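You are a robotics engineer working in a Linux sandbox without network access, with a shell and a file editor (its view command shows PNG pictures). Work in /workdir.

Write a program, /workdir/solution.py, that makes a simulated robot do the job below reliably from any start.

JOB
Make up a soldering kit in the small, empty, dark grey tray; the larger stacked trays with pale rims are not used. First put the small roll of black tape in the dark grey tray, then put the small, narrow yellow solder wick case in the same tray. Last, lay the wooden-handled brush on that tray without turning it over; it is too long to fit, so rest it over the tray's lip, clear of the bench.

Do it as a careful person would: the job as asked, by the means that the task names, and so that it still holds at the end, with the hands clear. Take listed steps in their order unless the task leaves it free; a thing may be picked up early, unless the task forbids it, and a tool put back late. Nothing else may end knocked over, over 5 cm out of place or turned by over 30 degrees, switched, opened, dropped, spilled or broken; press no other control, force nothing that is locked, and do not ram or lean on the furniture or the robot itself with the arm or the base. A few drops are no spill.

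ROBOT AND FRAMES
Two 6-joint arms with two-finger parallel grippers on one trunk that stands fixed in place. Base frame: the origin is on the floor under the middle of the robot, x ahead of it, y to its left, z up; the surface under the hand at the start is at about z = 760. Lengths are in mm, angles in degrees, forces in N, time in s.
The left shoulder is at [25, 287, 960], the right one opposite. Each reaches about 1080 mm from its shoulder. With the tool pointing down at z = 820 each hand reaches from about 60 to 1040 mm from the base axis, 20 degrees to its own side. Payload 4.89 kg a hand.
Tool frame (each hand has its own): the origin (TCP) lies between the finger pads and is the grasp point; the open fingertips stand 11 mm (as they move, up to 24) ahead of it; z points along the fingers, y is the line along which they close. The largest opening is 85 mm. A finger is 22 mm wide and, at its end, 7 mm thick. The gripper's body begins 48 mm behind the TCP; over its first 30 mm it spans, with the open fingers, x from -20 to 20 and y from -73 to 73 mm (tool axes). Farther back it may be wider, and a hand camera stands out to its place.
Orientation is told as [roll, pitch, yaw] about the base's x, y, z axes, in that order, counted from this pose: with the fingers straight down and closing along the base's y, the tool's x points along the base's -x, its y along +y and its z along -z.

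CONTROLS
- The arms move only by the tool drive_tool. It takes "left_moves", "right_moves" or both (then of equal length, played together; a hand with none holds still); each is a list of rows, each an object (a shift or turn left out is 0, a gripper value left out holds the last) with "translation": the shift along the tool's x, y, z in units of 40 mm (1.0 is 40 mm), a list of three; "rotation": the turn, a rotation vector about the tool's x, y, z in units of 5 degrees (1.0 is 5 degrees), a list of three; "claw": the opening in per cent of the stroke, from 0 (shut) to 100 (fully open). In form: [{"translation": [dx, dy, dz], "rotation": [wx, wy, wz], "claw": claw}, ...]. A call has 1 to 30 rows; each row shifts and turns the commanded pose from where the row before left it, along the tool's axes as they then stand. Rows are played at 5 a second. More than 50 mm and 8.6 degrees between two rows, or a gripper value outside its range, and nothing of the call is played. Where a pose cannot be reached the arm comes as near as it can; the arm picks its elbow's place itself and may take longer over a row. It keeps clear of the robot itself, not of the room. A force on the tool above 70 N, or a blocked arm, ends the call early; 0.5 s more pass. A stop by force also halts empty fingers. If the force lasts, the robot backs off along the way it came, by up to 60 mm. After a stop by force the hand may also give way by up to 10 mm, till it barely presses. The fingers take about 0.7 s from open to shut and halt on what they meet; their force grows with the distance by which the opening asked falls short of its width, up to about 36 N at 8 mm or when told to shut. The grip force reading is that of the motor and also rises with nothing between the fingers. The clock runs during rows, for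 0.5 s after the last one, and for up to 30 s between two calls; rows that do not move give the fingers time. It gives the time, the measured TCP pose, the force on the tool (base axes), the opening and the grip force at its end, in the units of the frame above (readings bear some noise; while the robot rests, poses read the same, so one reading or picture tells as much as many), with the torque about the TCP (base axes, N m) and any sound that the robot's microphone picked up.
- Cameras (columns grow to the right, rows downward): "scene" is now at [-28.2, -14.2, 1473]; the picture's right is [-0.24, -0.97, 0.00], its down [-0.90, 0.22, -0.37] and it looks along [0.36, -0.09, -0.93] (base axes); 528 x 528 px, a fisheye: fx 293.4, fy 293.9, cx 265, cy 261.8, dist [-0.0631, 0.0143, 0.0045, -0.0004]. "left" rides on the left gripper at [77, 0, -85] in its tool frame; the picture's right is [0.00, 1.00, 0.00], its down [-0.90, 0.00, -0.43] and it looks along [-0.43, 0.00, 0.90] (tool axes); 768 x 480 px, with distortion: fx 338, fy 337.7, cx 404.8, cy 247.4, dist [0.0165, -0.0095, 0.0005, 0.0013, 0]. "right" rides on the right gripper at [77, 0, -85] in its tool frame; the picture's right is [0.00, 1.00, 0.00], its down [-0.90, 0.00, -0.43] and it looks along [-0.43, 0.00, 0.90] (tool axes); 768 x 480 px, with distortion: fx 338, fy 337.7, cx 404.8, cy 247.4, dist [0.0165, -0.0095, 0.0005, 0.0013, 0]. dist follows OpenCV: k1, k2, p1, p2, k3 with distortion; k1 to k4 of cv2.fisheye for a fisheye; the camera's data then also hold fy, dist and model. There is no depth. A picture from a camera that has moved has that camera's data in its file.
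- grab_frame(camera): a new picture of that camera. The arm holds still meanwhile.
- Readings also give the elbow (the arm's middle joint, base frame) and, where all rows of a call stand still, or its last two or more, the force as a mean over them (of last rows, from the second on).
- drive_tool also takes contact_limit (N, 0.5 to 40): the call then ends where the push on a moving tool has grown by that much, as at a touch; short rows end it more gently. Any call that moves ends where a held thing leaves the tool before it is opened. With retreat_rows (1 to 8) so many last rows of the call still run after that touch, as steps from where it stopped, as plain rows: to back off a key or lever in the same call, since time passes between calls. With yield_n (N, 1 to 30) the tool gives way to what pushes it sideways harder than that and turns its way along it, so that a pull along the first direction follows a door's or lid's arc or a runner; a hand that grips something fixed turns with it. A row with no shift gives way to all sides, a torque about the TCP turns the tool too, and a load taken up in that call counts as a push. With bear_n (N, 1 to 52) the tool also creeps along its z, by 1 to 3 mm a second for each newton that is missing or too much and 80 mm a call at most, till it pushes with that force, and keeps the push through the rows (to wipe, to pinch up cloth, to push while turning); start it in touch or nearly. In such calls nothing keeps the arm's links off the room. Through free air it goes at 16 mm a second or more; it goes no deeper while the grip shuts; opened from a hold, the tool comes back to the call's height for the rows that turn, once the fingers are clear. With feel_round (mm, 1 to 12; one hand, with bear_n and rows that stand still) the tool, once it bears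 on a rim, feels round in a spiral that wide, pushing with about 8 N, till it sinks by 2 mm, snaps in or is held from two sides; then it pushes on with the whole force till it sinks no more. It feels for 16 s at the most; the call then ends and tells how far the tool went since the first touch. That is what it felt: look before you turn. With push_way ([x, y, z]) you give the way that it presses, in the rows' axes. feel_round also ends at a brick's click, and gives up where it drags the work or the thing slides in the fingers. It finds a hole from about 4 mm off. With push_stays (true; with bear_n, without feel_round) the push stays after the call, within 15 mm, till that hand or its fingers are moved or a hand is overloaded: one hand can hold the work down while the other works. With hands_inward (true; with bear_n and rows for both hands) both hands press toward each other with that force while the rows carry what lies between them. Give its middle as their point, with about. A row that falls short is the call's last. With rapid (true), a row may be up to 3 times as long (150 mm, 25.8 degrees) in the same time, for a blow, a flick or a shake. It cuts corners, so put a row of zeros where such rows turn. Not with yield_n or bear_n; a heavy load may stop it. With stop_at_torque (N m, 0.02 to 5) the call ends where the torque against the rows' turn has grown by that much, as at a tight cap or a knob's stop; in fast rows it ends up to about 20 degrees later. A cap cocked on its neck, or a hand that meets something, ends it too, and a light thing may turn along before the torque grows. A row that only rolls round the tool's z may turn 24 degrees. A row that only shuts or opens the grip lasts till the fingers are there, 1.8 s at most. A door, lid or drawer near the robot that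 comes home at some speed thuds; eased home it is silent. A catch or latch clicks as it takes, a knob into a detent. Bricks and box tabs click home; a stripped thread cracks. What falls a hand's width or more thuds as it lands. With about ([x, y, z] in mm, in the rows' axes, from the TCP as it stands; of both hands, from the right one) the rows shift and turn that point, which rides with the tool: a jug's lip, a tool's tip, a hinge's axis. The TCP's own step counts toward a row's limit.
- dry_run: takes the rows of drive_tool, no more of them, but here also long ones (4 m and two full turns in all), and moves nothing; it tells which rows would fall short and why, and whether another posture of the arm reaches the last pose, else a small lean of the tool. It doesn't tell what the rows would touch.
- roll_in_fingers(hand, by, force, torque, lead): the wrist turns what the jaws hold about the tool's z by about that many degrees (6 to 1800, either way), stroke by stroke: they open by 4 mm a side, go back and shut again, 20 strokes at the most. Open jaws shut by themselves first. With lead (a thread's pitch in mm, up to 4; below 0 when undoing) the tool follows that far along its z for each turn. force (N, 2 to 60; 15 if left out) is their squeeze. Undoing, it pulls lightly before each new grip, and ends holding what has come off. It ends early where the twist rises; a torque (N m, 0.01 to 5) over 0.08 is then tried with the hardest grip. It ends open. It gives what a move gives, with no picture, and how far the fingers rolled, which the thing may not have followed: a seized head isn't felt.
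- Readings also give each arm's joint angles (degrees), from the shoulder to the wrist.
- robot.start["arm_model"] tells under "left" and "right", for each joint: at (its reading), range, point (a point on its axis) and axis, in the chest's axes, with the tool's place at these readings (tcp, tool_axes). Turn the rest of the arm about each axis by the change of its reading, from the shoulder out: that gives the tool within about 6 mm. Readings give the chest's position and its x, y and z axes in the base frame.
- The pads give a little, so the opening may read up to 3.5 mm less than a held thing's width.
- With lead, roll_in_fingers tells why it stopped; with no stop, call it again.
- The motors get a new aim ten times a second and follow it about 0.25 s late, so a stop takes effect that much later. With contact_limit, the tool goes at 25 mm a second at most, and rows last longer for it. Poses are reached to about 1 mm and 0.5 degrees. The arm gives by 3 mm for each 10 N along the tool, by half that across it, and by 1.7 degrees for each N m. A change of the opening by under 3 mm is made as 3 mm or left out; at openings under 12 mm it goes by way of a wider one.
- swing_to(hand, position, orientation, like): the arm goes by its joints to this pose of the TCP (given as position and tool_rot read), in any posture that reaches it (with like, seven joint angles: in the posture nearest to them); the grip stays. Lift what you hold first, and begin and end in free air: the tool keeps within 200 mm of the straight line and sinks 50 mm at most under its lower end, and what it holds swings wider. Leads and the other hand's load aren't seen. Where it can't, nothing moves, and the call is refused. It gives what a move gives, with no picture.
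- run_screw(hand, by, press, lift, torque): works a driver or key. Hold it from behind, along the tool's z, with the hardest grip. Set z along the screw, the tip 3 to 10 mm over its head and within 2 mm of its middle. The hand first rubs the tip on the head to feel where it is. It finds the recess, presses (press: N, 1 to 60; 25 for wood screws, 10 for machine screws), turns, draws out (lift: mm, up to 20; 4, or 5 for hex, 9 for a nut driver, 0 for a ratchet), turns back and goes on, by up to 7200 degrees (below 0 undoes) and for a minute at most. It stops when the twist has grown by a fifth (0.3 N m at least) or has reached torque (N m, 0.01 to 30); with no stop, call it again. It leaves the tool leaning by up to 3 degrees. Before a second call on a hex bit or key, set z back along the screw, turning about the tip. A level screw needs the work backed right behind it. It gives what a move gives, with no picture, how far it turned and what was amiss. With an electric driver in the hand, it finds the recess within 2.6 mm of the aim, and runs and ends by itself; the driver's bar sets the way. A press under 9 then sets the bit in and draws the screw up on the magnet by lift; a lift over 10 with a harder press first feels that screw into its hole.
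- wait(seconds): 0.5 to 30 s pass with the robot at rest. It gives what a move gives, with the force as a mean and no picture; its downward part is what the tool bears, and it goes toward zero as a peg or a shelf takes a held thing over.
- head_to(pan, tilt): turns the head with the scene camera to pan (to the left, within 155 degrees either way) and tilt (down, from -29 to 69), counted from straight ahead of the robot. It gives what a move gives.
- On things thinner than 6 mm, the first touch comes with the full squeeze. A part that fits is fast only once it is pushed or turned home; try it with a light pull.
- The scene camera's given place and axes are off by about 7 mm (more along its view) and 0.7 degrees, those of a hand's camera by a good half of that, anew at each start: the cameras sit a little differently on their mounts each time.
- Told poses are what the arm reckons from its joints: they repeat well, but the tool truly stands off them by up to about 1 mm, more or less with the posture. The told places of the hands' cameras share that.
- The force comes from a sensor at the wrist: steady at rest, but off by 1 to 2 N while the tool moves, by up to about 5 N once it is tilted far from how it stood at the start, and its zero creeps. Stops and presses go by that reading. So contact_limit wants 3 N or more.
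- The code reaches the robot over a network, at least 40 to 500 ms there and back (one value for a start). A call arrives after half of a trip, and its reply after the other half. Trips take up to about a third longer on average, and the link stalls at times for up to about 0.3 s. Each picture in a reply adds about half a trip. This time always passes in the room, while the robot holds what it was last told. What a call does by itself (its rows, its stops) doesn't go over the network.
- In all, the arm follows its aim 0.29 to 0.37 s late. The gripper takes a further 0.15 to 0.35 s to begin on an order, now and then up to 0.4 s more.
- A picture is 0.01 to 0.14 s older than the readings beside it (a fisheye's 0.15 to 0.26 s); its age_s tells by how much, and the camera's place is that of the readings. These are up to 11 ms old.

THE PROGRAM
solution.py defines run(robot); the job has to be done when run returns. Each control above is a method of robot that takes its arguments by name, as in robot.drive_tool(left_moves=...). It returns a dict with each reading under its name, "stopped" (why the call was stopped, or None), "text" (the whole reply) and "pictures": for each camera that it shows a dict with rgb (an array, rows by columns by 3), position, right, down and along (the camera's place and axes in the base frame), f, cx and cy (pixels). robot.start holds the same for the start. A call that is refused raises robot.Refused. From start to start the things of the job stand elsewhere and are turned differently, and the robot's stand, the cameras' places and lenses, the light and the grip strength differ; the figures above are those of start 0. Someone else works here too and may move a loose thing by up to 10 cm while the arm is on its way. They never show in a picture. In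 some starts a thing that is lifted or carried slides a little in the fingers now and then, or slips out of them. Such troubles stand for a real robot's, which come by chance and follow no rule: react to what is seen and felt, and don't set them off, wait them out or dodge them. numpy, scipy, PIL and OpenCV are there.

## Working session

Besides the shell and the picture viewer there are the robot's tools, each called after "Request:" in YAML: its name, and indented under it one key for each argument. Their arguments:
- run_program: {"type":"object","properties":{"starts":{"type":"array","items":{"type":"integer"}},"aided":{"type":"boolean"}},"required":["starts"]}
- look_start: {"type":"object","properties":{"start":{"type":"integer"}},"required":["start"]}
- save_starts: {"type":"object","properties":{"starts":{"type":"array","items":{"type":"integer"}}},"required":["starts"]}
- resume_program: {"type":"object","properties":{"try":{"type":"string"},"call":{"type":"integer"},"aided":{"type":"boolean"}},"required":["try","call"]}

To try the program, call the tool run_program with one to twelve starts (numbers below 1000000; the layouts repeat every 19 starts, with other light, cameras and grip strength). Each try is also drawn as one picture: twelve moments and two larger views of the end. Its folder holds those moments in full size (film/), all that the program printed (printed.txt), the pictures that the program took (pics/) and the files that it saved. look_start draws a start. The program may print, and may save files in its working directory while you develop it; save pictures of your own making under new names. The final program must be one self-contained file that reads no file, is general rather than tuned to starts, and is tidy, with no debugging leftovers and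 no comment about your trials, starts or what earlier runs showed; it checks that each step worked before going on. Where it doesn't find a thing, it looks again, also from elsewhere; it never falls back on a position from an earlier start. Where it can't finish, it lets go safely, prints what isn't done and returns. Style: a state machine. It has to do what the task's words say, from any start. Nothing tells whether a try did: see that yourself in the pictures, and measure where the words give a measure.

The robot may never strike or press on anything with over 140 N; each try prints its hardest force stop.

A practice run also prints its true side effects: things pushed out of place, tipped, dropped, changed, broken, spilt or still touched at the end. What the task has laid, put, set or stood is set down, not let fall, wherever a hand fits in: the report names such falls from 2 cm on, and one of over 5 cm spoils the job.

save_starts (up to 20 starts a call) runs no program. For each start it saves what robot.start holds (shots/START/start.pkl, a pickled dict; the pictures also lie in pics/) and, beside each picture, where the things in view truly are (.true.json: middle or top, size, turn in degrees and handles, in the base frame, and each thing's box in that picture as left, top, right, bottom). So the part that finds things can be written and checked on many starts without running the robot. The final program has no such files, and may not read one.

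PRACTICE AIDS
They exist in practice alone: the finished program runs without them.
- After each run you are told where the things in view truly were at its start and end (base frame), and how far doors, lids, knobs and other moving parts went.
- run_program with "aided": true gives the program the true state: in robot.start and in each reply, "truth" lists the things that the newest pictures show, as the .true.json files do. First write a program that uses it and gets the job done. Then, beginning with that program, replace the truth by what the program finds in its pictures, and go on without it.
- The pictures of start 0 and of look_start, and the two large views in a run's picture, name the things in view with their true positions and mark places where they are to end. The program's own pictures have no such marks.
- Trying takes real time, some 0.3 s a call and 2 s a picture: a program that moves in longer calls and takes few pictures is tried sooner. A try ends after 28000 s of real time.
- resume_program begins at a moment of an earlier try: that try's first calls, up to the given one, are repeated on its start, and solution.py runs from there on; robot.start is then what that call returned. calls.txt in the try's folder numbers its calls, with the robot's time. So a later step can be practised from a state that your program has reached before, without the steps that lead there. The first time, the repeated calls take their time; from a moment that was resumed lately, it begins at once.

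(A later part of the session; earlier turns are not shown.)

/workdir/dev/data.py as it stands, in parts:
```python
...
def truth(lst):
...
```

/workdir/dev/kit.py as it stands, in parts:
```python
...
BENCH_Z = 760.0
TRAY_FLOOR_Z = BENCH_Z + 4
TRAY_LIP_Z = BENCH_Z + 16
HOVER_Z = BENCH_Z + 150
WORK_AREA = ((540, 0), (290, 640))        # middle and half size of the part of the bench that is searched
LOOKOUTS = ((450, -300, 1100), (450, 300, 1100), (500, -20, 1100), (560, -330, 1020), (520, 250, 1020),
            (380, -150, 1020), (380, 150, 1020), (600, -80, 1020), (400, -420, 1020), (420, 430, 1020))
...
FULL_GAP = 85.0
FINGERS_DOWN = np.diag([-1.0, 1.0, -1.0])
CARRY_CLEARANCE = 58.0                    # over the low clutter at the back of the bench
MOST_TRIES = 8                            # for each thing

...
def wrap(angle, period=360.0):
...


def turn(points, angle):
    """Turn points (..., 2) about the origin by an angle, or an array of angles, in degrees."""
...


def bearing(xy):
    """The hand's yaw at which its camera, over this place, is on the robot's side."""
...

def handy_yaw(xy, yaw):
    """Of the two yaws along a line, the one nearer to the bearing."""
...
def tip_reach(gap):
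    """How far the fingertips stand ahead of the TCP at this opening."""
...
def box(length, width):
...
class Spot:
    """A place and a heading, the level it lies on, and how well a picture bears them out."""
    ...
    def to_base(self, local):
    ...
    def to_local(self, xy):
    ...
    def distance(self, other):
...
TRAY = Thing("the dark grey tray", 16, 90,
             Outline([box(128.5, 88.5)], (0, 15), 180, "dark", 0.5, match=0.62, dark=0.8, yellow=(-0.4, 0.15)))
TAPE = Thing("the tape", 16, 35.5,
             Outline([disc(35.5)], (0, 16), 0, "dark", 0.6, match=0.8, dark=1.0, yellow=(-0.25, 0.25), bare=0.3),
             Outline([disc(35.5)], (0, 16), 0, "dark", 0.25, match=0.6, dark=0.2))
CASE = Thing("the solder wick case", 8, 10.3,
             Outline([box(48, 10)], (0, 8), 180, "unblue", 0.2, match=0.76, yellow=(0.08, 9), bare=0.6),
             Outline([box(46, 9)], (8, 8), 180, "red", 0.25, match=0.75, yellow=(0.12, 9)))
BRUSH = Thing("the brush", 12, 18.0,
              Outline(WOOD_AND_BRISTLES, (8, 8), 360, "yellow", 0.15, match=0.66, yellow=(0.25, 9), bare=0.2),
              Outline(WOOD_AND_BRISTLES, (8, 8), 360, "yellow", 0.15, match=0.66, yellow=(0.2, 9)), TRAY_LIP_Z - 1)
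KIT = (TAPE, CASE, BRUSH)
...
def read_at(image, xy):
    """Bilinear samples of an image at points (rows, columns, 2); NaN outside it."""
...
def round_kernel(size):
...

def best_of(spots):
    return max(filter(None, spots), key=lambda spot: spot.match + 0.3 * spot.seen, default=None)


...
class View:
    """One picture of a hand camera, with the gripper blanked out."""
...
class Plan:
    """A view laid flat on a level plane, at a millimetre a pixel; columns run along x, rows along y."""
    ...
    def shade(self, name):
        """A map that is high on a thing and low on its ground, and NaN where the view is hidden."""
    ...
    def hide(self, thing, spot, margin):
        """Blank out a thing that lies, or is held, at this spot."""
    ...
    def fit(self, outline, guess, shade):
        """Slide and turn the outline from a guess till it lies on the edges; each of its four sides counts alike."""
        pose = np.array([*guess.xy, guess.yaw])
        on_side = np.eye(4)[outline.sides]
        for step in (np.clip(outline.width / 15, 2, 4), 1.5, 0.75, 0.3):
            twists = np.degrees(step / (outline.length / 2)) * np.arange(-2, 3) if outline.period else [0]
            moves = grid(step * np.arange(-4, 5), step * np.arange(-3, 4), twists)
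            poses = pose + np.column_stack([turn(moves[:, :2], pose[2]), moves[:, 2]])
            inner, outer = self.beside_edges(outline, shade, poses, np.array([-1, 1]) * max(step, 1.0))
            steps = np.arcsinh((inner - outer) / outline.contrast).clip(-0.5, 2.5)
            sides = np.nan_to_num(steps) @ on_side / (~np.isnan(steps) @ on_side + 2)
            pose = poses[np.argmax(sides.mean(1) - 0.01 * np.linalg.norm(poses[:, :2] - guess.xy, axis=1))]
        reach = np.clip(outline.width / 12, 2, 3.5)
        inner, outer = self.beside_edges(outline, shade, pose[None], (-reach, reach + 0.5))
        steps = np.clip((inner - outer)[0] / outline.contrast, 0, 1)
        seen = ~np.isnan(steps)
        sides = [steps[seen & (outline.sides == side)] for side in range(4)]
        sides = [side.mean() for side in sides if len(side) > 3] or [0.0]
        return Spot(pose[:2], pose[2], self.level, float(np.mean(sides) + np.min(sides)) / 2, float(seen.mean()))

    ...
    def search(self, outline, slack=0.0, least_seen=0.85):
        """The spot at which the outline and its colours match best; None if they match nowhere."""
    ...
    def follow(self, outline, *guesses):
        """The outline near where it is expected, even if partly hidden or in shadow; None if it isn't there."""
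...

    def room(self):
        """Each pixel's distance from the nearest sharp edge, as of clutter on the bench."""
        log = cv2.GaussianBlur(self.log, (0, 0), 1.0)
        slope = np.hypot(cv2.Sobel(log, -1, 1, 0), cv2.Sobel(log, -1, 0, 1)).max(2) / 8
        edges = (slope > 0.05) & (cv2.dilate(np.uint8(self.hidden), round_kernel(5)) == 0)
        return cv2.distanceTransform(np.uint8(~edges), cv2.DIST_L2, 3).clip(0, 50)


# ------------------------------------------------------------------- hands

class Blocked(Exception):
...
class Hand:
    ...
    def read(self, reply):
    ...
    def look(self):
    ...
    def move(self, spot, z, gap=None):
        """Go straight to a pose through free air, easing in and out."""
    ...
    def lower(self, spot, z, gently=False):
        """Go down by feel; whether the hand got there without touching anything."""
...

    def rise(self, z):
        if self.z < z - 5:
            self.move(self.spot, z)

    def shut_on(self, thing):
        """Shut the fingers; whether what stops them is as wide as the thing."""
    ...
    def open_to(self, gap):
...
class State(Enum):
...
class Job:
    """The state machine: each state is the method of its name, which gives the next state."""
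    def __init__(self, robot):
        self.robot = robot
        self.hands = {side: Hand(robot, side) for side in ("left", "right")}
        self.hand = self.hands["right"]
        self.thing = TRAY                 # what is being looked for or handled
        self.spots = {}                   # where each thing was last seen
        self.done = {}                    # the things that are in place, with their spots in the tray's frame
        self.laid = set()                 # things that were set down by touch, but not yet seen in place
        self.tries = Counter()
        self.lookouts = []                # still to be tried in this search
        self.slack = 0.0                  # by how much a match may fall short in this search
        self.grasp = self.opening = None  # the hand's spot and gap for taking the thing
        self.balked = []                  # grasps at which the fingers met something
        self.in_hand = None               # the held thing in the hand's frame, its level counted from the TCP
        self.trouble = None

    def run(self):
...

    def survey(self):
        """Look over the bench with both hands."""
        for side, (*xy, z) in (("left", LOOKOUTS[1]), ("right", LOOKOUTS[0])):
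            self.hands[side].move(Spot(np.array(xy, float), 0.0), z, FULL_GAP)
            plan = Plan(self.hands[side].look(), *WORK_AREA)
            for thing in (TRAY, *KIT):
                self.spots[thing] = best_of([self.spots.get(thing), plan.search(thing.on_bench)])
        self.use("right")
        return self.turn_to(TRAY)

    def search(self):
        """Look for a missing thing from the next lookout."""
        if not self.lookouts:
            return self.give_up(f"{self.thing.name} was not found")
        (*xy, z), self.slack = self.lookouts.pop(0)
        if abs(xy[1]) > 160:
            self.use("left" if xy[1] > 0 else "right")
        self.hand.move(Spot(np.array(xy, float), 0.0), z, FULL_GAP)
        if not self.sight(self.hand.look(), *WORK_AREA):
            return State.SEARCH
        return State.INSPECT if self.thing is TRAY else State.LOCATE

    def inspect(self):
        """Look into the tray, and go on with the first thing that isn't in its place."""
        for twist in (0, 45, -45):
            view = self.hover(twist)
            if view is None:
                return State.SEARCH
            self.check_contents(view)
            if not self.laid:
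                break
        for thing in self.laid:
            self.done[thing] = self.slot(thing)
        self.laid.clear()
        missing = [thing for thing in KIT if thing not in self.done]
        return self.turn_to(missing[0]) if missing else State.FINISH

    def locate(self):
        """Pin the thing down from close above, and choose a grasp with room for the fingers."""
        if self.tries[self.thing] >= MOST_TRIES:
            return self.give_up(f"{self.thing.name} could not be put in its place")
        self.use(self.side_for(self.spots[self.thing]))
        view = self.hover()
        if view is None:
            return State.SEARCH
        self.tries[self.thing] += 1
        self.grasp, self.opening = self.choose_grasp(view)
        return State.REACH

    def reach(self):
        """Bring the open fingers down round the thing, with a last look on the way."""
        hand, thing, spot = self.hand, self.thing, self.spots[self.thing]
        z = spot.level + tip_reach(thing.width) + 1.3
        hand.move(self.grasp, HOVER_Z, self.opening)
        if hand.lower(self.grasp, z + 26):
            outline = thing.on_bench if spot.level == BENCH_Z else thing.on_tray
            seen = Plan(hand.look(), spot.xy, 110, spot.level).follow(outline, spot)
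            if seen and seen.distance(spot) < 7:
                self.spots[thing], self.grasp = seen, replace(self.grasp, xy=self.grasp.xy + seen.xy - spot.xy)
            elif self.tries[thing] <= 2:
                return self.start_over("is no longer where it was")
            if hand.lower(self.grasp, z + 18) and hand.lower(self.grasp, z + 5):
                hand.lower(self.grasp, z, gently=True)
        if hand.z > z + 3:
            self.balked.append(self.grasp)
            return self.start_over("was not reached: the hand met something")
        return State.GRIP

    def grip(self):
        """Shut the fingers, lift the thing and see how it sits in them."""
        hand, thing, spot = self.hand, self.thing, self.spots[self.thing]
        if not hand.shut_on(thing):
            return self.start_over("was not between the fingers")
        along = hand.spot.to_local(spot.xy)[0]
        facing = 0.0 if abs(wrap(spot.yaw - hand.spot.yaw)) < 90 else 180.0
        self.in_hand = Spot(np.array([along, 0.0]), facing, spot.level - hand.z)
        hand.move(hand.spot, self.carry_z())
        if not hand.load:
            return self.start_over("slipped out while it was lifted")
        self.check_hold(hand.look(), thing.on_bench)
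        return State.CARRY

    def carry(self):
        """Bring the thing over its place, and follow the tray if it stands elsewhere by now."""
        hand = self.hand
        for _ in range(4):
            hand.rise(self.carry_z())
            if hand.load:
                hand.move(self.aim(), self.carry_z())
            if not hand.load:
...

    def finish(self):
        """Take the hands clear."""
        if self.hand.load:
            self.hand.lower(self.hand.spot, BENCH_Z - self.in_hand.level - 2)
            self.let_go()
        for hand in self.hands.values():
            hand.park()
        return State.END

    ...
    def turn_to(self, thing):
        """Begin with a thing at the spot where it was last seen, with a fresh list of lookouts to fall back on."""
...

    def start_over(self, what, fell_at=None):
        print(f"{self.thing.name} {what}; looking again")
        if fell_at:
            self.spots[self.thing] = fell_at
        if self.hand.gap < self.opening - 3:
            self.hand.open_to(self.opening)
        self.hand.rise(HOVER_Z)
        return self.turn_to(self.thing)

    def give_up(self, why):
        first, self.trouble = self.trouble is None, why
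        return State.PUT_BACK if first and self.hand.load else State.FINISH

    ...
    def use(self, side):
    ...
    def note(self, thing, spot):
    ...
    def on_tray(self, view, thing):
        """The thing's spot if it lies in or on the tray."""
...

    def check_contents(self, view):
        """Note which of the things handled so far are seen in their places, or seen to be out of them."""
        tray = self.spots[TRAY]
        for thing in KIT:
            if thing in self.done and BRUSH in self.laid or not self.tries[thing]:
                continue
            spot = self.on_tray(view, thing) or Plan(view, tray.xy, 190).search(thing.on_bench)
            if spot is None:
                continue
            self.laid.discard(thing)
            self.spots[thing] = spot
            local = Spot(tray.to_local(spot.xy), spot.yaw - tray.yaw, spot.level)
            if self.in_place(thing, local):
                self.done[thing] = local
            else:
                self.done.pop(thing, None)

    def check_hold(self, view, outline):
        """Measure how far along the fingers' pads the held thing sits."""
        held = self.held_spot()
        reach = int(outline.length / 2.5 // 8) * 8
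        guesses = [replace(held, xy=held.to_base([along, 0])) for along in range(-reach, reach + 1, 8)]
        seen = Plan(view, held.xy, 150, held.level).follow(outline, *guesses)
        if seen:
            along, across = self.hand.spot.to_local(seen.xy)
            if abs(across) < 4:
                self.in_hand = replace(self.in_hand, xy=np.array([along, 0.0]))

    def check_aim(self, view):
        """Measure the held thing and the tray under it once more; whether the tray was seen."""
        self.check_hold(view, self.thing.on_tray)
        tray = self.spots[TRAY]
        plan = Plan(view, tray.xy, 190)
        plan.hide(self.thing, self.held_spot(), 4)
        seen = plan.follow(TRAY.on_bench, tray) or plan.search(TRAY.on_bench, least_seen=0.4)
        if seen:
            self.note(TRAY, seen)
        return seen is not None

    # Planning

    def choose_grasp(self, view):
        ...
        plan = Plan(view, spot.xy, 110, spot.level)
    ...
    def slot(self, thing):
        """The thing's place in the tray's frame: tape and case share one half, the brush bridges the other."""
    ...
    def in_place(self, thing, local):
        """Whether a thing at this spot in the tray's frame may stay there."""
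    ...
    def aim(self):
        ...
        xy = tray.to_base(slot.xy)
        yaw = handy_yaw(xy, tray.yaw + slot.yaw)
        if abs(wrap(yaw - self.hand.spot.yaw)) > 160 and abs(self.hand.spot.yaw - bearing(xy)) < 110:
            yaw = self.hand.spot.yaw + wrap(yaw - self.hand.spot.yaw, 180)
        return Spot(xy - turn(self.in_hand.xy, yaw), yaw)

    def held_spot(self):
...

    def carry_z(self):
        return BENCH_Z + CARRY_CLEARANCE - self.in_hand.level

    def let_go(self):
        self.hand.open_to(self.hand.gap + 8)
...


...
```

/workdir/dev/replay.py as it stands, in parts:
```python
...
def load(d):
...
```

```bash
cd /workdir/dev; python - <<'E'
s=open('kit.py').read()
def rep(a,b,n=1):
    global s
    assert s.count(a)>=1,a
    s=s.replace(a,b)
def between(a,b,new):
    global s
    i=s.index(a); j=s.index(b,i); s=s[:i]+new+s[j:]
rep("HOVER_Z = BENCH_Z + 150","HOVER_Z = BENCH_Z + 180")
rep("CARRY_CLEARANCE = 58.0                    # over the low clutter at the back of the bench\n",
    "LOW_CARRY_Z = BENCH_Z + 36                # of a carried thing's underside, where the way is clear\nHIGH_CARRY_Z = BENCH_Z + 62               # and where it leads over clutter\n")
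rep("reach = np.clip(outline.width / 12, 2, 3.5)","reach = 2 if outline.length < 100 else 3.5")
between('    def room(self):','# ------------------------------------------------------------------- hands','''    def room(self):
        """Each pixel's distance from the nearest sharp edge, as of clutter on the bench; specks don't count."""
        log = cv2.GaussianBlur(self.log, (0, 0), 1.0)
        slope = np.hypot(cv2.Sobel(log, -1, 1, 0), cv2.Sobel(log, -1, 0, 1)).max(2) / 8
        edges = (slope > 0.05) & (cv2.dilate(np.uint8(self.hidden), round_kernel(5)) == 0)
        _, labels, boxes, _ = cv2.connectedComponentsWithStats(np.uint8(edges))
        return distance_from(edges & (boxes[:, 2:4].max(1) > 13)[labels])


''')
rep('def best_of(spots):','''def distance_from(mask):
    return cv2.distanceTransform(np.uint8(~mask), cv2.DIST_L2, 3).clip(0, 100)


def best_of(spots):''')
rep('''    def rise(self, z):''','''    def touch_down(self, spot, z):
        """Lower the load till it rests, which it should with the TCP at this height; whether it touched anything."""
        if not self.lower(spot, z + 14):
            return True
        return self.load is not None and not self.lower(spot, z - 8, gently=True)

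    def rise(self, z):''')
between('    def survey(self):','    def search(self):\n        """Look for a missing','''    def survey(self):
        """Look over the bench with both hands."""
        views = []
        for side, (*xy, z) in (("left", LOOKOUTS[1]), ("right", LOOKOUTS[0])):
            self.hands[side].move(Spot(np.array(xy, float), 0.0), z, FULL_GAP)
            views.append(self.hands[side].look())
        plans = [Plan(view, *WORK_AREA) for view in views]
        for thing in (TRAY, *KIT):
            self.spots[thing] = best_of(plan.search(thing.on_bench) for plan in plans)
        for view in views:
            self.map_clutter(view)
        self.use("right")
        return self.turn_to(TRAY)

''')
rep("        self.done = {}    ","        self.cluttered = np.ones(2 * np.flip(WORK_AREA[1]) + 1, bool)    # wherever no bare bench has been seen\n        self.done = {}    ")
rep('''            self.check_contents(view)
''','''            self.check_contents(view)
            self.map_clutter(view)
''')
rep('''        self.tries[self.thing] += 1
''','''        self.tries[self.thing] += 1
        self.map_clutter(view)
''')
between('    def reach(self):','    def finish(self):','''    def reach(self):
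        """Bring the open fingers down round the thing, with a last look on the way."""
        hand, thing, spot = self.hand, self.thing, self.spots[self.thing]
        highest = spot.level + tip_reach(thing.width) + 4.3
        z = min(spot.level, TRAY_FLOOR_Z + 4) + tip_reach(thing.width) + 1.3
        hand.move(self.grasp, HOVER_Z, self.opening)
        if hand.lower(self.grasp, highest + 23):
            outline = thing.on_bench if spot.level == BENCH_Z else thing.on_tray
            seen = Plan(hand.look(), spot.xy, 110, spot.level).follow(outline, spot)
            if seen and seen.distance(spot) < 7:
                self.spots[thing], self.grasp = seen, replace(self.grasp, xy=self.grasp.xy + seen.xy - spot.xy)
            elif self.tries[thing] <= 2:
                return self.start_over("is not seen where it was")
            if hand.lower(self.grasp, highest + 15) and hand.lower(self.grasp, highest + 2):
                hand.lower(self.grasp, z, gently=True)
        if hand.z > highest:
            self.balked.append(self.grasp)
            return self.start_over("was not reached: the hand met something")
        return State.GRIP

    def grip(self):
        """Shut the fingers on the thing and lift it."""
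        hand, thing, spot = self.hand, self.thing, self.spots[self.thing]
        if not hand.shut_on(thing):
            return self.start_over("was not between the fingers")
        along = hand.spot.to_local(spot.xy)[0]
        facing = 0.0 if abs(wrap(spot.yaw - hand.spot.yaw)) < 90 else 180.0
        self.in_hand, self.approaches = Spot(np.array([along, 0.0]), facing, spot.level - hand.z), 0
        hand.rise(LOW_CARRY_Z - self.in_hand.level)
        return State.CARRY if hand.load else self.slipped()

    def carry(self):
        """Bring the thing over its place, and follow the tray if it stands elsewhere by now."""
        self.approaches += 1
        self.carry_to(self.aim())
        if not self.hand.load:
            return self.slipped()
        if not self.check_aim() or self.approaches > 6:
            return State.PUT_BACK
        return State.SET_DOWN if self.aim().distance(self.hand.spot) < 10 else State.CARRY

    def set_down(self):
        """Lower the thing till it rests, and let go only if that is over its place."""
        hand, thing, aim = self.hand, self.thing, self.aim()
        z = thing.rest_z - self.in_hand.level
        hand.move(aim, hand.z)
        touched = hand.load and hand.touch_down(aim, z)
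        if not hand.load:
            return self.slipped()
        on_target = touched and self.check_aim() and self.aim().distance(hand.spot) < 6
        at_height = -5 < hand.z - z < 8.5
        if not (on_target and (at_height or self.approaches > 2)):
            return State.CARRY
        if at_height:
            self.laid.add(thing)
        self.spots[thing] = replace(self.held_spot(), level=thing.rest_z)
        self.let_go()
        return self.turn_to(TRAY)

    def put_back(self):
        """Set the held thing down where it was taken."""
        self.carry_to(self.grasp)
        if not self.hand.load:
            return State.FINISH if self.trouble else self.slipped()
        self.hand.touch_down(self.grasp, self.spots[self.thing].level - self.in_hand.level)
        self.let_go()
        return State.FINISH if self.trouble else self.turn_to(TRAY)

''')
rep('''            self.hand.lower(self.hand.spot, BENCH_Z - self.in_hand.level - 2)
''','''            self.hand.touch_down(self.hand.spot, BENCH_Z - self.in_hand.level)
''')
rep("        self.trouble = None\n","        self.approaches = 0               # to the tray, with the thing that is held\n        self.trouble = None\n")
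between('    def start_over(self','    def give_up(self','''    def start_over(self, what):
        """Draw the empty hand back and look again; a thing that lies on the tray may be in its place already."""
        print(f"{self.thing.name} {what}; looking again")
        if self.hand.gap < self.opening - 3:
            self.hand.open_to(self.opening)
        self.hand.rise(HOVER_Z)
        return self.turn_to(self.thing if self.spots[self.thing].level == BENCH_Z else TRAY)

    def slipped(self):
        self.spots[self.thing] = replace(self.held_spot(), level=BENCH_Z)
        return self.start_over("slipped out of the fingers")

''')
between('    def check_contents(self','    # Planning','''    def check_contents(self, view):
        """Note which of the things handled so far are seen in their places, or clearly seen to be out of them."""
        tray = self.spots[TRAY]
        for thing in filter(self.tries.get, KIT):
            spot = self.on_tray(view, thing) or Plan(view, tray.xy, 190).search(thing.on_bench)
            if spot is None or (thing in self.done and spot.match < 0.9):
                continue
            self.laid.discard(thing)
            self.spots[thing] = spot
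            local = Spot(tray.to_local(spot.xy), spot.yaw - tray.yaw, spot.level)
            if self.in_place(thing, local):
                self.done[thing] = local
            else:
                self.done.pop(thing, None)

    def check_aim(self):
        """Measure the held thing and the tray under it once more; whether the tray was seen."""
        view, thing, held, tray = self.hand.look(), self.thing, self.held_spot(), self.spots[TRAY]
        if thing is not CASE:             # the pads hide most of the case
            span = int(thing.on_tray.length // 20) * 8
            guesses = [replace(held, xy=held.to_base([along, 0])) for along in range(-span, span + 1, 8)]
            seen = Plan(view, held.xy, 150, held.level).follow(thing.on_tray, *guesses)
            if seen and abs(self.hand.spot.to_local(seen.xy)[1]) < 4:
                self.in_hand = replace(self.in_hand, xy=self.hand.spot.to_local(seen.xy) * [1, 0])
        plan = Plan(view, tray.xy, 190)
        plan.hide(thing, self.held_spot(), 4)
        seen = plan.follow(TRAY.on_bench, tray) or plan.search(TRAY.on_bench, least_seen=0.4)
        if seen:
            self.note(TRAY, seen)
        return seen is not None

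    def map_clutter(self, view):
        """Note where the view shows anything but the bare bench and the low things of the job."""
        plan = Plan(view, *WORK_AREA)
        shown = ~plan.hidden
        for thing, spot in self.spots.items():
            if spot:
                plan.hide(thing, spot, 10)
        self.cluttered[shown] = ((plan.room() < 1) | (plan.shade("dark") > 0.7))[shown]

''')
between('        yaw = handy_yaw(xy, tray.yaw + slot.yaw)','        return Spot(xy - turn','''        yaw = self.hand.spot.yaw + wrap(tray.yaw + slot.yaw - self.hand.spot.yaw, 180)
        if abs(yaw - bearing(xy)) > 100:
            yaw = handy_yaw(xy, yaw)
''')
between('    def carry_z(self):','    def let_go(self):','''    def way_is_clear(self, goal):
        """Whether the fingers and their load pass over no clutter on the straight way to the goal."""
        start = self.hand.spot
        body = np.vstack([self.in_hand.to_base(self.thing.on_bench.points), box(22, self.thing.width + 28)])
        shares = np.linspace(0, 1, 50)[:, None]
        sweep = (start.xy + shares * (goal.xy - start.xy))[:, None] + turn(body, start.yaw + shares * (goal.yaw - start.yaw))
        return bool(np.all(read_at(distance_from(self.cluttered), sweep - np.subtract(*WORK_AREA)) > 10))

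    # Moving

    def carry_to(self, goal):
        z = (LOW_CARRY_Z if self.way_is_clear(goal) else HIGH_CARRY_Z) - self.in_hand.level
        self.hand.rise(z)
        if self.hand.load:
            self.hand.move(goal, z)

''')
open('kit.py','w').write(s)
E
python ev6.py | grep brush
cat > dbg4.py <<'E'
from replay import *
ims=[]
for d in sys.argv[1:]:
    job=Job.__new__(Job); job.cluttered=np.ones(2*np.flip(WORK_AREA[1])+1,bool); job.spots={}
    for e in load(d):
        for k,th in dict(tape=TAPE,case=CASE,brush=BRUSH,tray=TRAY).items():
            if k in e['T']: t=e['T'][k]; job.spots[th]=Spot(np.array(t['centre'][:2])+2,t['yaw'],t['centre'][2]-th.height/2)
        if e['state'] in('survey','inspect','locate'): job.map_clutter(View(e['cam'],e['pic'],e['gap']))
        if e['state']=='grip' and 13<e['gap']<25: break
    ims.append(cv2.resize(np.uint8(~job.cluttered)*255,None,fx=.4,fy=.4,interpolation=cv2.INTER_AREA))
cv2.imwrite('z.png',np.hstack(ims))
E
python dbg4.py 004_start12 005_start21 005_start30 005_start34 005_start37 005_start38
```

```text
brush       carry    n 15  x +0.5 [-1.8 +3.6]  y [-0.8 +1.5] yaw 1.1  match min 0.68 p10 0.75 seen 0.42 32#79
brush       grip     n 15  x +0.6 [-0.9 +2.9]  y [-1.6 +1.7] yaw 0.8  match min 0.81 p10 0.97 seen 0.43 30#76
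brush       inspect  n 15  x -0.5 [-2.6 +1.3]  y [-2.0 +1.3] yaw 0.8  match min 0.96 p10 0.97 seen 1.00 38#74
brush       locate   n 17  x -0.8 [-3.6 +1.1]  y [-1.9 +1.8] yaw 0.7  match min 0.99 p10 1.00 seen 1.00 41#74
brush       reach    n 15  x -0.2 [-3.5 +2.3]  y [-1.4 +1.5] yaw 0.8  match min 0.77 p10 0.90 seen 1.00 30#70
brush       set_down n 15  x +0.7 [-0.8 +2.6]  y [-0.8 +1.4] yaw 0.9  match min 0.71 p10 0.83 seen 0.42 30#82
tray/brush  carry    n 15  x -1.3 [-4.4 +0.4]  y [-0.9 +1.6] yaw 0.8  match min 0.96 p10 1.00 seen 0.36 1#65
tray/brush  set_down n 15  x -1.5 [-5.2 -0.1]  y [-1.0 +1.1] yaw 1.4  match min 0.95 p10 1.00 seen 0.34 1#69
```

View /workdir/dev/z.png

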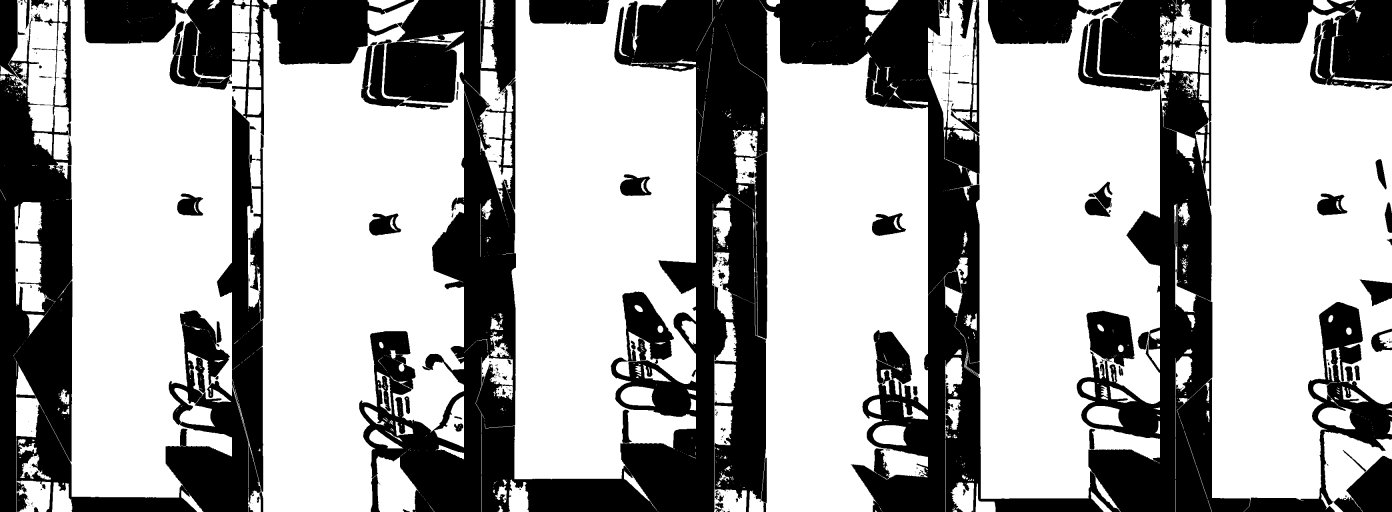

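```bash
cd /workdir/dev; python - <<'E'
s=open('kit.py').read()
i=s.index('    def way_is_clear'); j=s.index('    # Moving')
s=s[:i]+'''    def way_is_clear(self, goal):
        """Whether the fingers and their load pass over no clutter on the straight way to the goal."""
        cluttered = self.cluttered.copy()
        before_bench = np.flatnonzero(cluttered[:, :WORK_AREA[1][0] - 50].mean(0) > 0.8)
        cluttered[:, :before_bench.max(initial=0) + 6] = False
        start, shares = self.hand.spot, np.linspace(0, 1, 50)[:, None]
        body = np.vstack([self.in_hand.to_base(self.thing.on_bench.points), box(22, self.thing.width + 28)])
        sweep = turn(body, start.yaw + shares * (goal.yaw - start.yaw))
        sweep += (start.xy + shares * (goal.xy - start.xy))[:, None]
        return bool(np.all(read_at(distance_from(cluttered), sweep - np.subtract(*WORK_AREA)) > 10))

'''+s[j:]
open('kit.py','w').write(s)
E
cat > drop.py <<'E'


# ---- development only: let each thing fall once near the tray's lip, to practise the recovery
_plain_carry = Job.carry
def _dropping_carry(self):
    done = self.__dict__.setdefault('_dropped', set())
    if self.thing in done:
        return _plain_carry(self)
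    done.add(self.thing)
    rng = self.__dict__.setdefault('_rng', np.random.default_rng(int(abs(self.robot.start['left_position'][0]) * 10)))
    tray = self.spots[TRAY]
    towards = np.sign(tray.to_local(tray.xy + [100, 0])[1])
    if self.thing is BRUSH:
        local = np.array([rng.uniform(-50, 50), towards * rng.uniform(0, 45)])
    else:
        local = np.array([rng.uniform(-40, 40), towards * (44 + rng.uniform(-13, 8) * (1 if self.thing is TAPE else .6))])
    xy = tray.to_base(local)
    yaw = handy_yaw(xy, tray.yaw + rng.uniform(-60, 60))
    self.carry_to(Spot(xy, yaw))
    print('DROP', self.thing.name, local.round(), round(wrap(yaw - tray.yaw, 180)))
    self.hand.open_to(self.thing.width + 19)
    return self.slipped()
Job.carry = _dropping_carry
E
cat kit.py tail.py drop.py > ../solution.py; python -c "import kit"
```

```text
(no output)
```

Request:
run_program:
  starts: [42,50,53,55]
  aided: true

```text
start 42: the program ran to its end; ended at 249 s after 116 calls; force stops 0; side effects: none; picture: runs/006_start42/film.png
truly, at the start (base frame, mm): insulating tape roll middle [413.0, -426.0, 768.0], turned 150.0 degrees; salvage tray top [550.0, 6.0, 764.0], turned 135.0 degrees; solder wick case middle [430.0, -333.0, 764.0], turned -166.0 degrees; dusting brush middle [523.0, 411.0, 766.0], turned 92.0 degrees; salvage tray middle [550.0, 6.0, 768.0], turned 135.0 degrees; foam-lined tray middle [753.0, -546.0, 778.0], turned 94.0 degrees; foam-lined tray middle [730.0, -548.0, 766.0], turned 97.0 degrees; flux carton middle [676.0, 135.0, 782.0], turned 82.0 degrees; glue carton middle [685.0, 243.0, 781.0], turned 85.0 degrees; gel pen middle [807.0, 151.0, 815.0], turned 84.0 degrees; mouse cord middle [891.0,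 -552.0, 762.0]; ballpoint pen middle [819.0, 157.0, 827.0], turned 89.0 degrees; rosin lid middle [663.0, -172.0, 803.0], turned 90.0 degrees; pen cup middle [801.0, 164.0, 790.0], turned 90.0 degrees; mini computer middle [510.0, -682.0, 779.0], turned 90.0 degrees; coin buzzer middle [678.0, -187.0, 762.0], turned 90.0 degrees
truly, at the end (base frame, mm): insulating tape roll middle [563.0, -40.0, 772.0], turned 136.0 degrees; salvage tray top [550.0, 6.0, 764.0], turned 135.0 degrees; solder wick case middle [519.0, 21.0, 769.0], turned 136.0 degrees; dusting brush middle [563.0, 19.0, 781.0], turned -45.0 degrees; salvage tray middle [550.0, 6.0, 768.0], turned 135.0 degrees; video cord middle [400.0, -767.0, 850.0]; mini computer middle [510.0, -682.0, 779.0], turned 90.0 degrees
truly, parts that move: multimeter dial turns from 0 (shut) to 180 (open) degrees: 0 at the start, 0 to 0 on the way, 0 at the end
DROP the tape [-27. -38.] 7
the tape slipped out of the fingers; looking again
the tape is not seen where it was; looking again
DROP the solder wick case [-27. -48.] -3
the solder wick case slipped out of the fingers; looking again
DROP the brush [-2. -6.] 37
the brush slipped out of the fingers; looking again
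the tape: in place
the solder wick case: in place
the brush: in place

start 50: the program ran to its end; ended at 488 s after 254 calls; force stops 0; side effects: none; picture: runs/006_start50/film.png
truly, at the start (base frame, mm): insulating tape roll middle [507.0, -356.0, 768.0], turned -140.0 degrees; salvage tray top [585.0, -127.0, 764.0], turned 168.0 degrees; solder wick case middle [495.0, -268.0, 764.0], turned 88.0 degrees; dusting brush middle [506.0, 164.0, 766.0], turned 38.0 degrees; salvage tray middle [585.0, -127.0, 768.0], turned 168.0 degrees; flux carton middle [726.0, 185.0, 782.0], turned 82.0 degrees; rosin lid middle [713.0, -122.0, 803.0], turned 90.0 degrees; rosin pot middle [713.0, -122.0, 779.0], turned 90.0 degrees; gel pen middle [857.0, 201.0, 815.0], turned 84.0 degrees; coin buzzer middle [728.0, -137.0, 762.0], turned 90.0 degrees; ballpoint pen middle [869.0, 207.0, 827.0], turned 89.0 degrees; glue carton middle [735.0, 293.0, 781.0], turned 85.0 degrees; pen cup middle [851.0, 214.0, 790.0], turned 90.0 degrees; mini computer middle [560.0, -632.0, 779.0], turned 90.0 degrees; marker cap middle [995.0, 5.0, 879.0], turned 90.0 degrees; red test lead middle [884.0, 316.0, 821.0]
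truly, at the end (base frame, mm): insulating tape roll middle [555.0, -152.0, 781.0], turned 168.0 degrees; salvage tray top [586.0, -127.0, 764.0], turned 168.0 degrees; solder wick case middle [495.0, -268.0, 764.0], turned 88.0 degrees; dusting brush middle [506.0, 164.0, 766.0], turned 38.0 degrees; salvage tray middle [586.0, -127.0, 768.0], turned 168.0 degrees; video cord middle [450.0, -717.0, 850.0]; monitor middle [535.0, -840.0, 974.0], turned 90.0 degrees; mini computer middle [560.0, -632.0, 779.0], turned 90.0 degrees
truly, parts that move: multimeter dial turns from 0 (shut) to 180 (open) degrees: 0 at the start, 0 to 0 on the way, 0 at the end
DROP the tape [ 20. -32.] -8
the tape slipped out of the fingers; looking again
the tape is not seen where it was; looking again
the tape: NOT DONE
the solder wick case: NOT DONE
the brush: NOT DONE
stopped early: the tape was not found

start 53: the program ran to its end; ended at 183 s after 91 calls; force stops 0; side effects: none; picture: runs/006_start53/film.png
truly, at the start (base frame, mm): insulating tape roll middle [446.0, -308.0, 768.0], turned -69.0 degrees; salvage tray top [525.0, -10.0, 764.0], turned 160.0 degrees; solder wick case middle [517.0, -183.0, 764.0], turned -55.0 degrees; dusting brush middle [554.0, 416.0, 766.0], turned -174.0 degrees; salvage tray middle [525.0, -10.0, 768.0], turned 160.0 degrees; flux carton middle [726.0, 235.0, 782.0], turned 82.0 degrees; foam-lined tray middle [780.0, -448.0, 766.0], turned 97.0 degrees; foam-lined tray middle [803.0, -446.0, 778.0], turned 94.0 degrees; mini computer middle [560.0, -582.0, 779.0], turned 90.0 degrees; glue carton middle [735.0, 343.0, 781.0], turned 85.0 degrees; rosin lid middle [713.0, -72.0, 803.0], turned 90.0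 degrees; rosin pot middle [713.0, -72.0, 779.0], turned 90.0 degrees; coin buzzer middle [728.0, -87.0, 762.0], turned 90.0 degrees; gel pen middle [857.0, 251.0, 815.0], turned 84.0 degrees; ballpoint pen middle [869.0, 257.0, 827.0], turned 89.0 degrees; pen cup middle [851.0, 264.0, 790.0], turned 90.0 degrees
truly, at the end (base frame, mm): insulating tape roll middle [571.0, 40.0, 777.0], turned 170.0 degrees; salvage tray top [532.0, -7.0, 764.0], turned 169.0 degrees; solder wick case middle [517.0, -183.0, 764.0], turned -55.0 degrees; dusting brush middle [554.0, 416.0, 766.0], turned -174.0 degrees; salvage tray middle [532.0, -7.0, 768.0], turned 169.0 degrees; video cord middle [450.0, -667.0, 850.0]; monitor middle [535.0, -790.0, 974.0], turned 90.0 degrees; mini computer middle [560.0, -582.0, 779.0], turned 90.0 degrees
truly, parts that move: multimeter dial turns from 0 (shut) to 180 (open) degrees: 0 at the start, 0 to 0 on the way, 0 at the end
DROP the tape [-27. -50.] -58
the tape slipped out of the fingers; looking again
the tape is not seen where it was; looking again
the tape was not between the fingers; looking again
the tape: NOT DONE
the solder wick case: NOT DONE
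the brush: NOT DONE
stopped early: the tape was not found

start 55: the program ran to its end; ended at 172 s after 77 calls; force stops 0; side effects: none; picture: runs/006_start55/film.png
truly, at the start (base frame, mm): insulating tape roll middle [520.0, -221.0, 768.0], turned -85.0 degrees; salvage tray top [518.0, -81.0, 764.0], turned 173.0 degrees; solder wick case middle [366.0, -258.0, 764.0], turned -110.0 degrees; dusting brush middle [438.0, 165.0, 766.0], turned 28.0 degrees; salvage tray middle [518.0, -81.0, 768.0], turned 173.0 degrees; flux carton middle [626.0, 135.0, 782.0], turned 82.0 degrees; rosin lid middle [613.0, -172.0, 803.0], turned 90.0 degrees; glue carton middle [635.0, 243.0, 781.0], turned 85.0 degrees; rosin pot middle [613.0, -172.0, 779.0], turned 90.0 degrees; gel pen middle [757.0, 151.0, 815.0], turned 84.0 degrees; ballpoint pen middle [769.0, 157.0, 827.0], turned 89.0 degrees; coin buzzer middle [628.0, -187.0, 762.0], turned 90.0 degrees; pen cup middle [751.0, 164.0, 790.0], turned 90.0 degrees; foam-lined tray middle [703.0, -546.0, 778.0], turned 94.0 degrees; multimeter dial middle [665.0, 426.0, 926.0], turned to 0.0 degrees (shut 0.0, open 180.0); foam-lined tray middle [680.0, -548.0, 766.0], turned 97.0 degrees
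truly, at the end (base frame, mm): insulating tape roll middle [496.0, -18.0, 777.0], turned 167.0 degrees; salvage tray top [518.0, -81.0, 764.0], turned 173.0 degrees; solder wick case middle [366.0, -258.0, 764.0], turned -110.0 degrees; dusting brush middle [438.0, 165.0, 766.0], turned 28.0 degrees; salvage tray middle [518.0, -81.0, 768.0], turned 173.0 degrees; video cord middle [350.0, -767.0, 850.0]; mini computer middle [460.0, -682.0, 779.0], turned 90.0 degrees; multimeter dial middle [665.0, 426.0, 926.0], turned to 0.0 degrees (shut 0.0, open 180.0); multimeter middle [661.0, 426.0, 908.0], turned 89.0 degrees; monitor middle [435.0, -890.0, 974.0], turned 90.0 degrees
truly, parts that move: multimeter dial turns from 0 (shut) to 180 (open) degrees: 0 at the start, 0 to 0 on the way, 0 at the end; parts box lid turns from 0 (shut) to 175 (open) degrees: -0 at the start, -0 to -0 on the way, -0 at the end
DROP the tape [ 21. -49.] -26
the tape slipped out of the fingers; looking again
the tape: NOT DONE
the solder wick case: NOT DONE
the brush: NOT DONE
stopped early: the tape was not found
```

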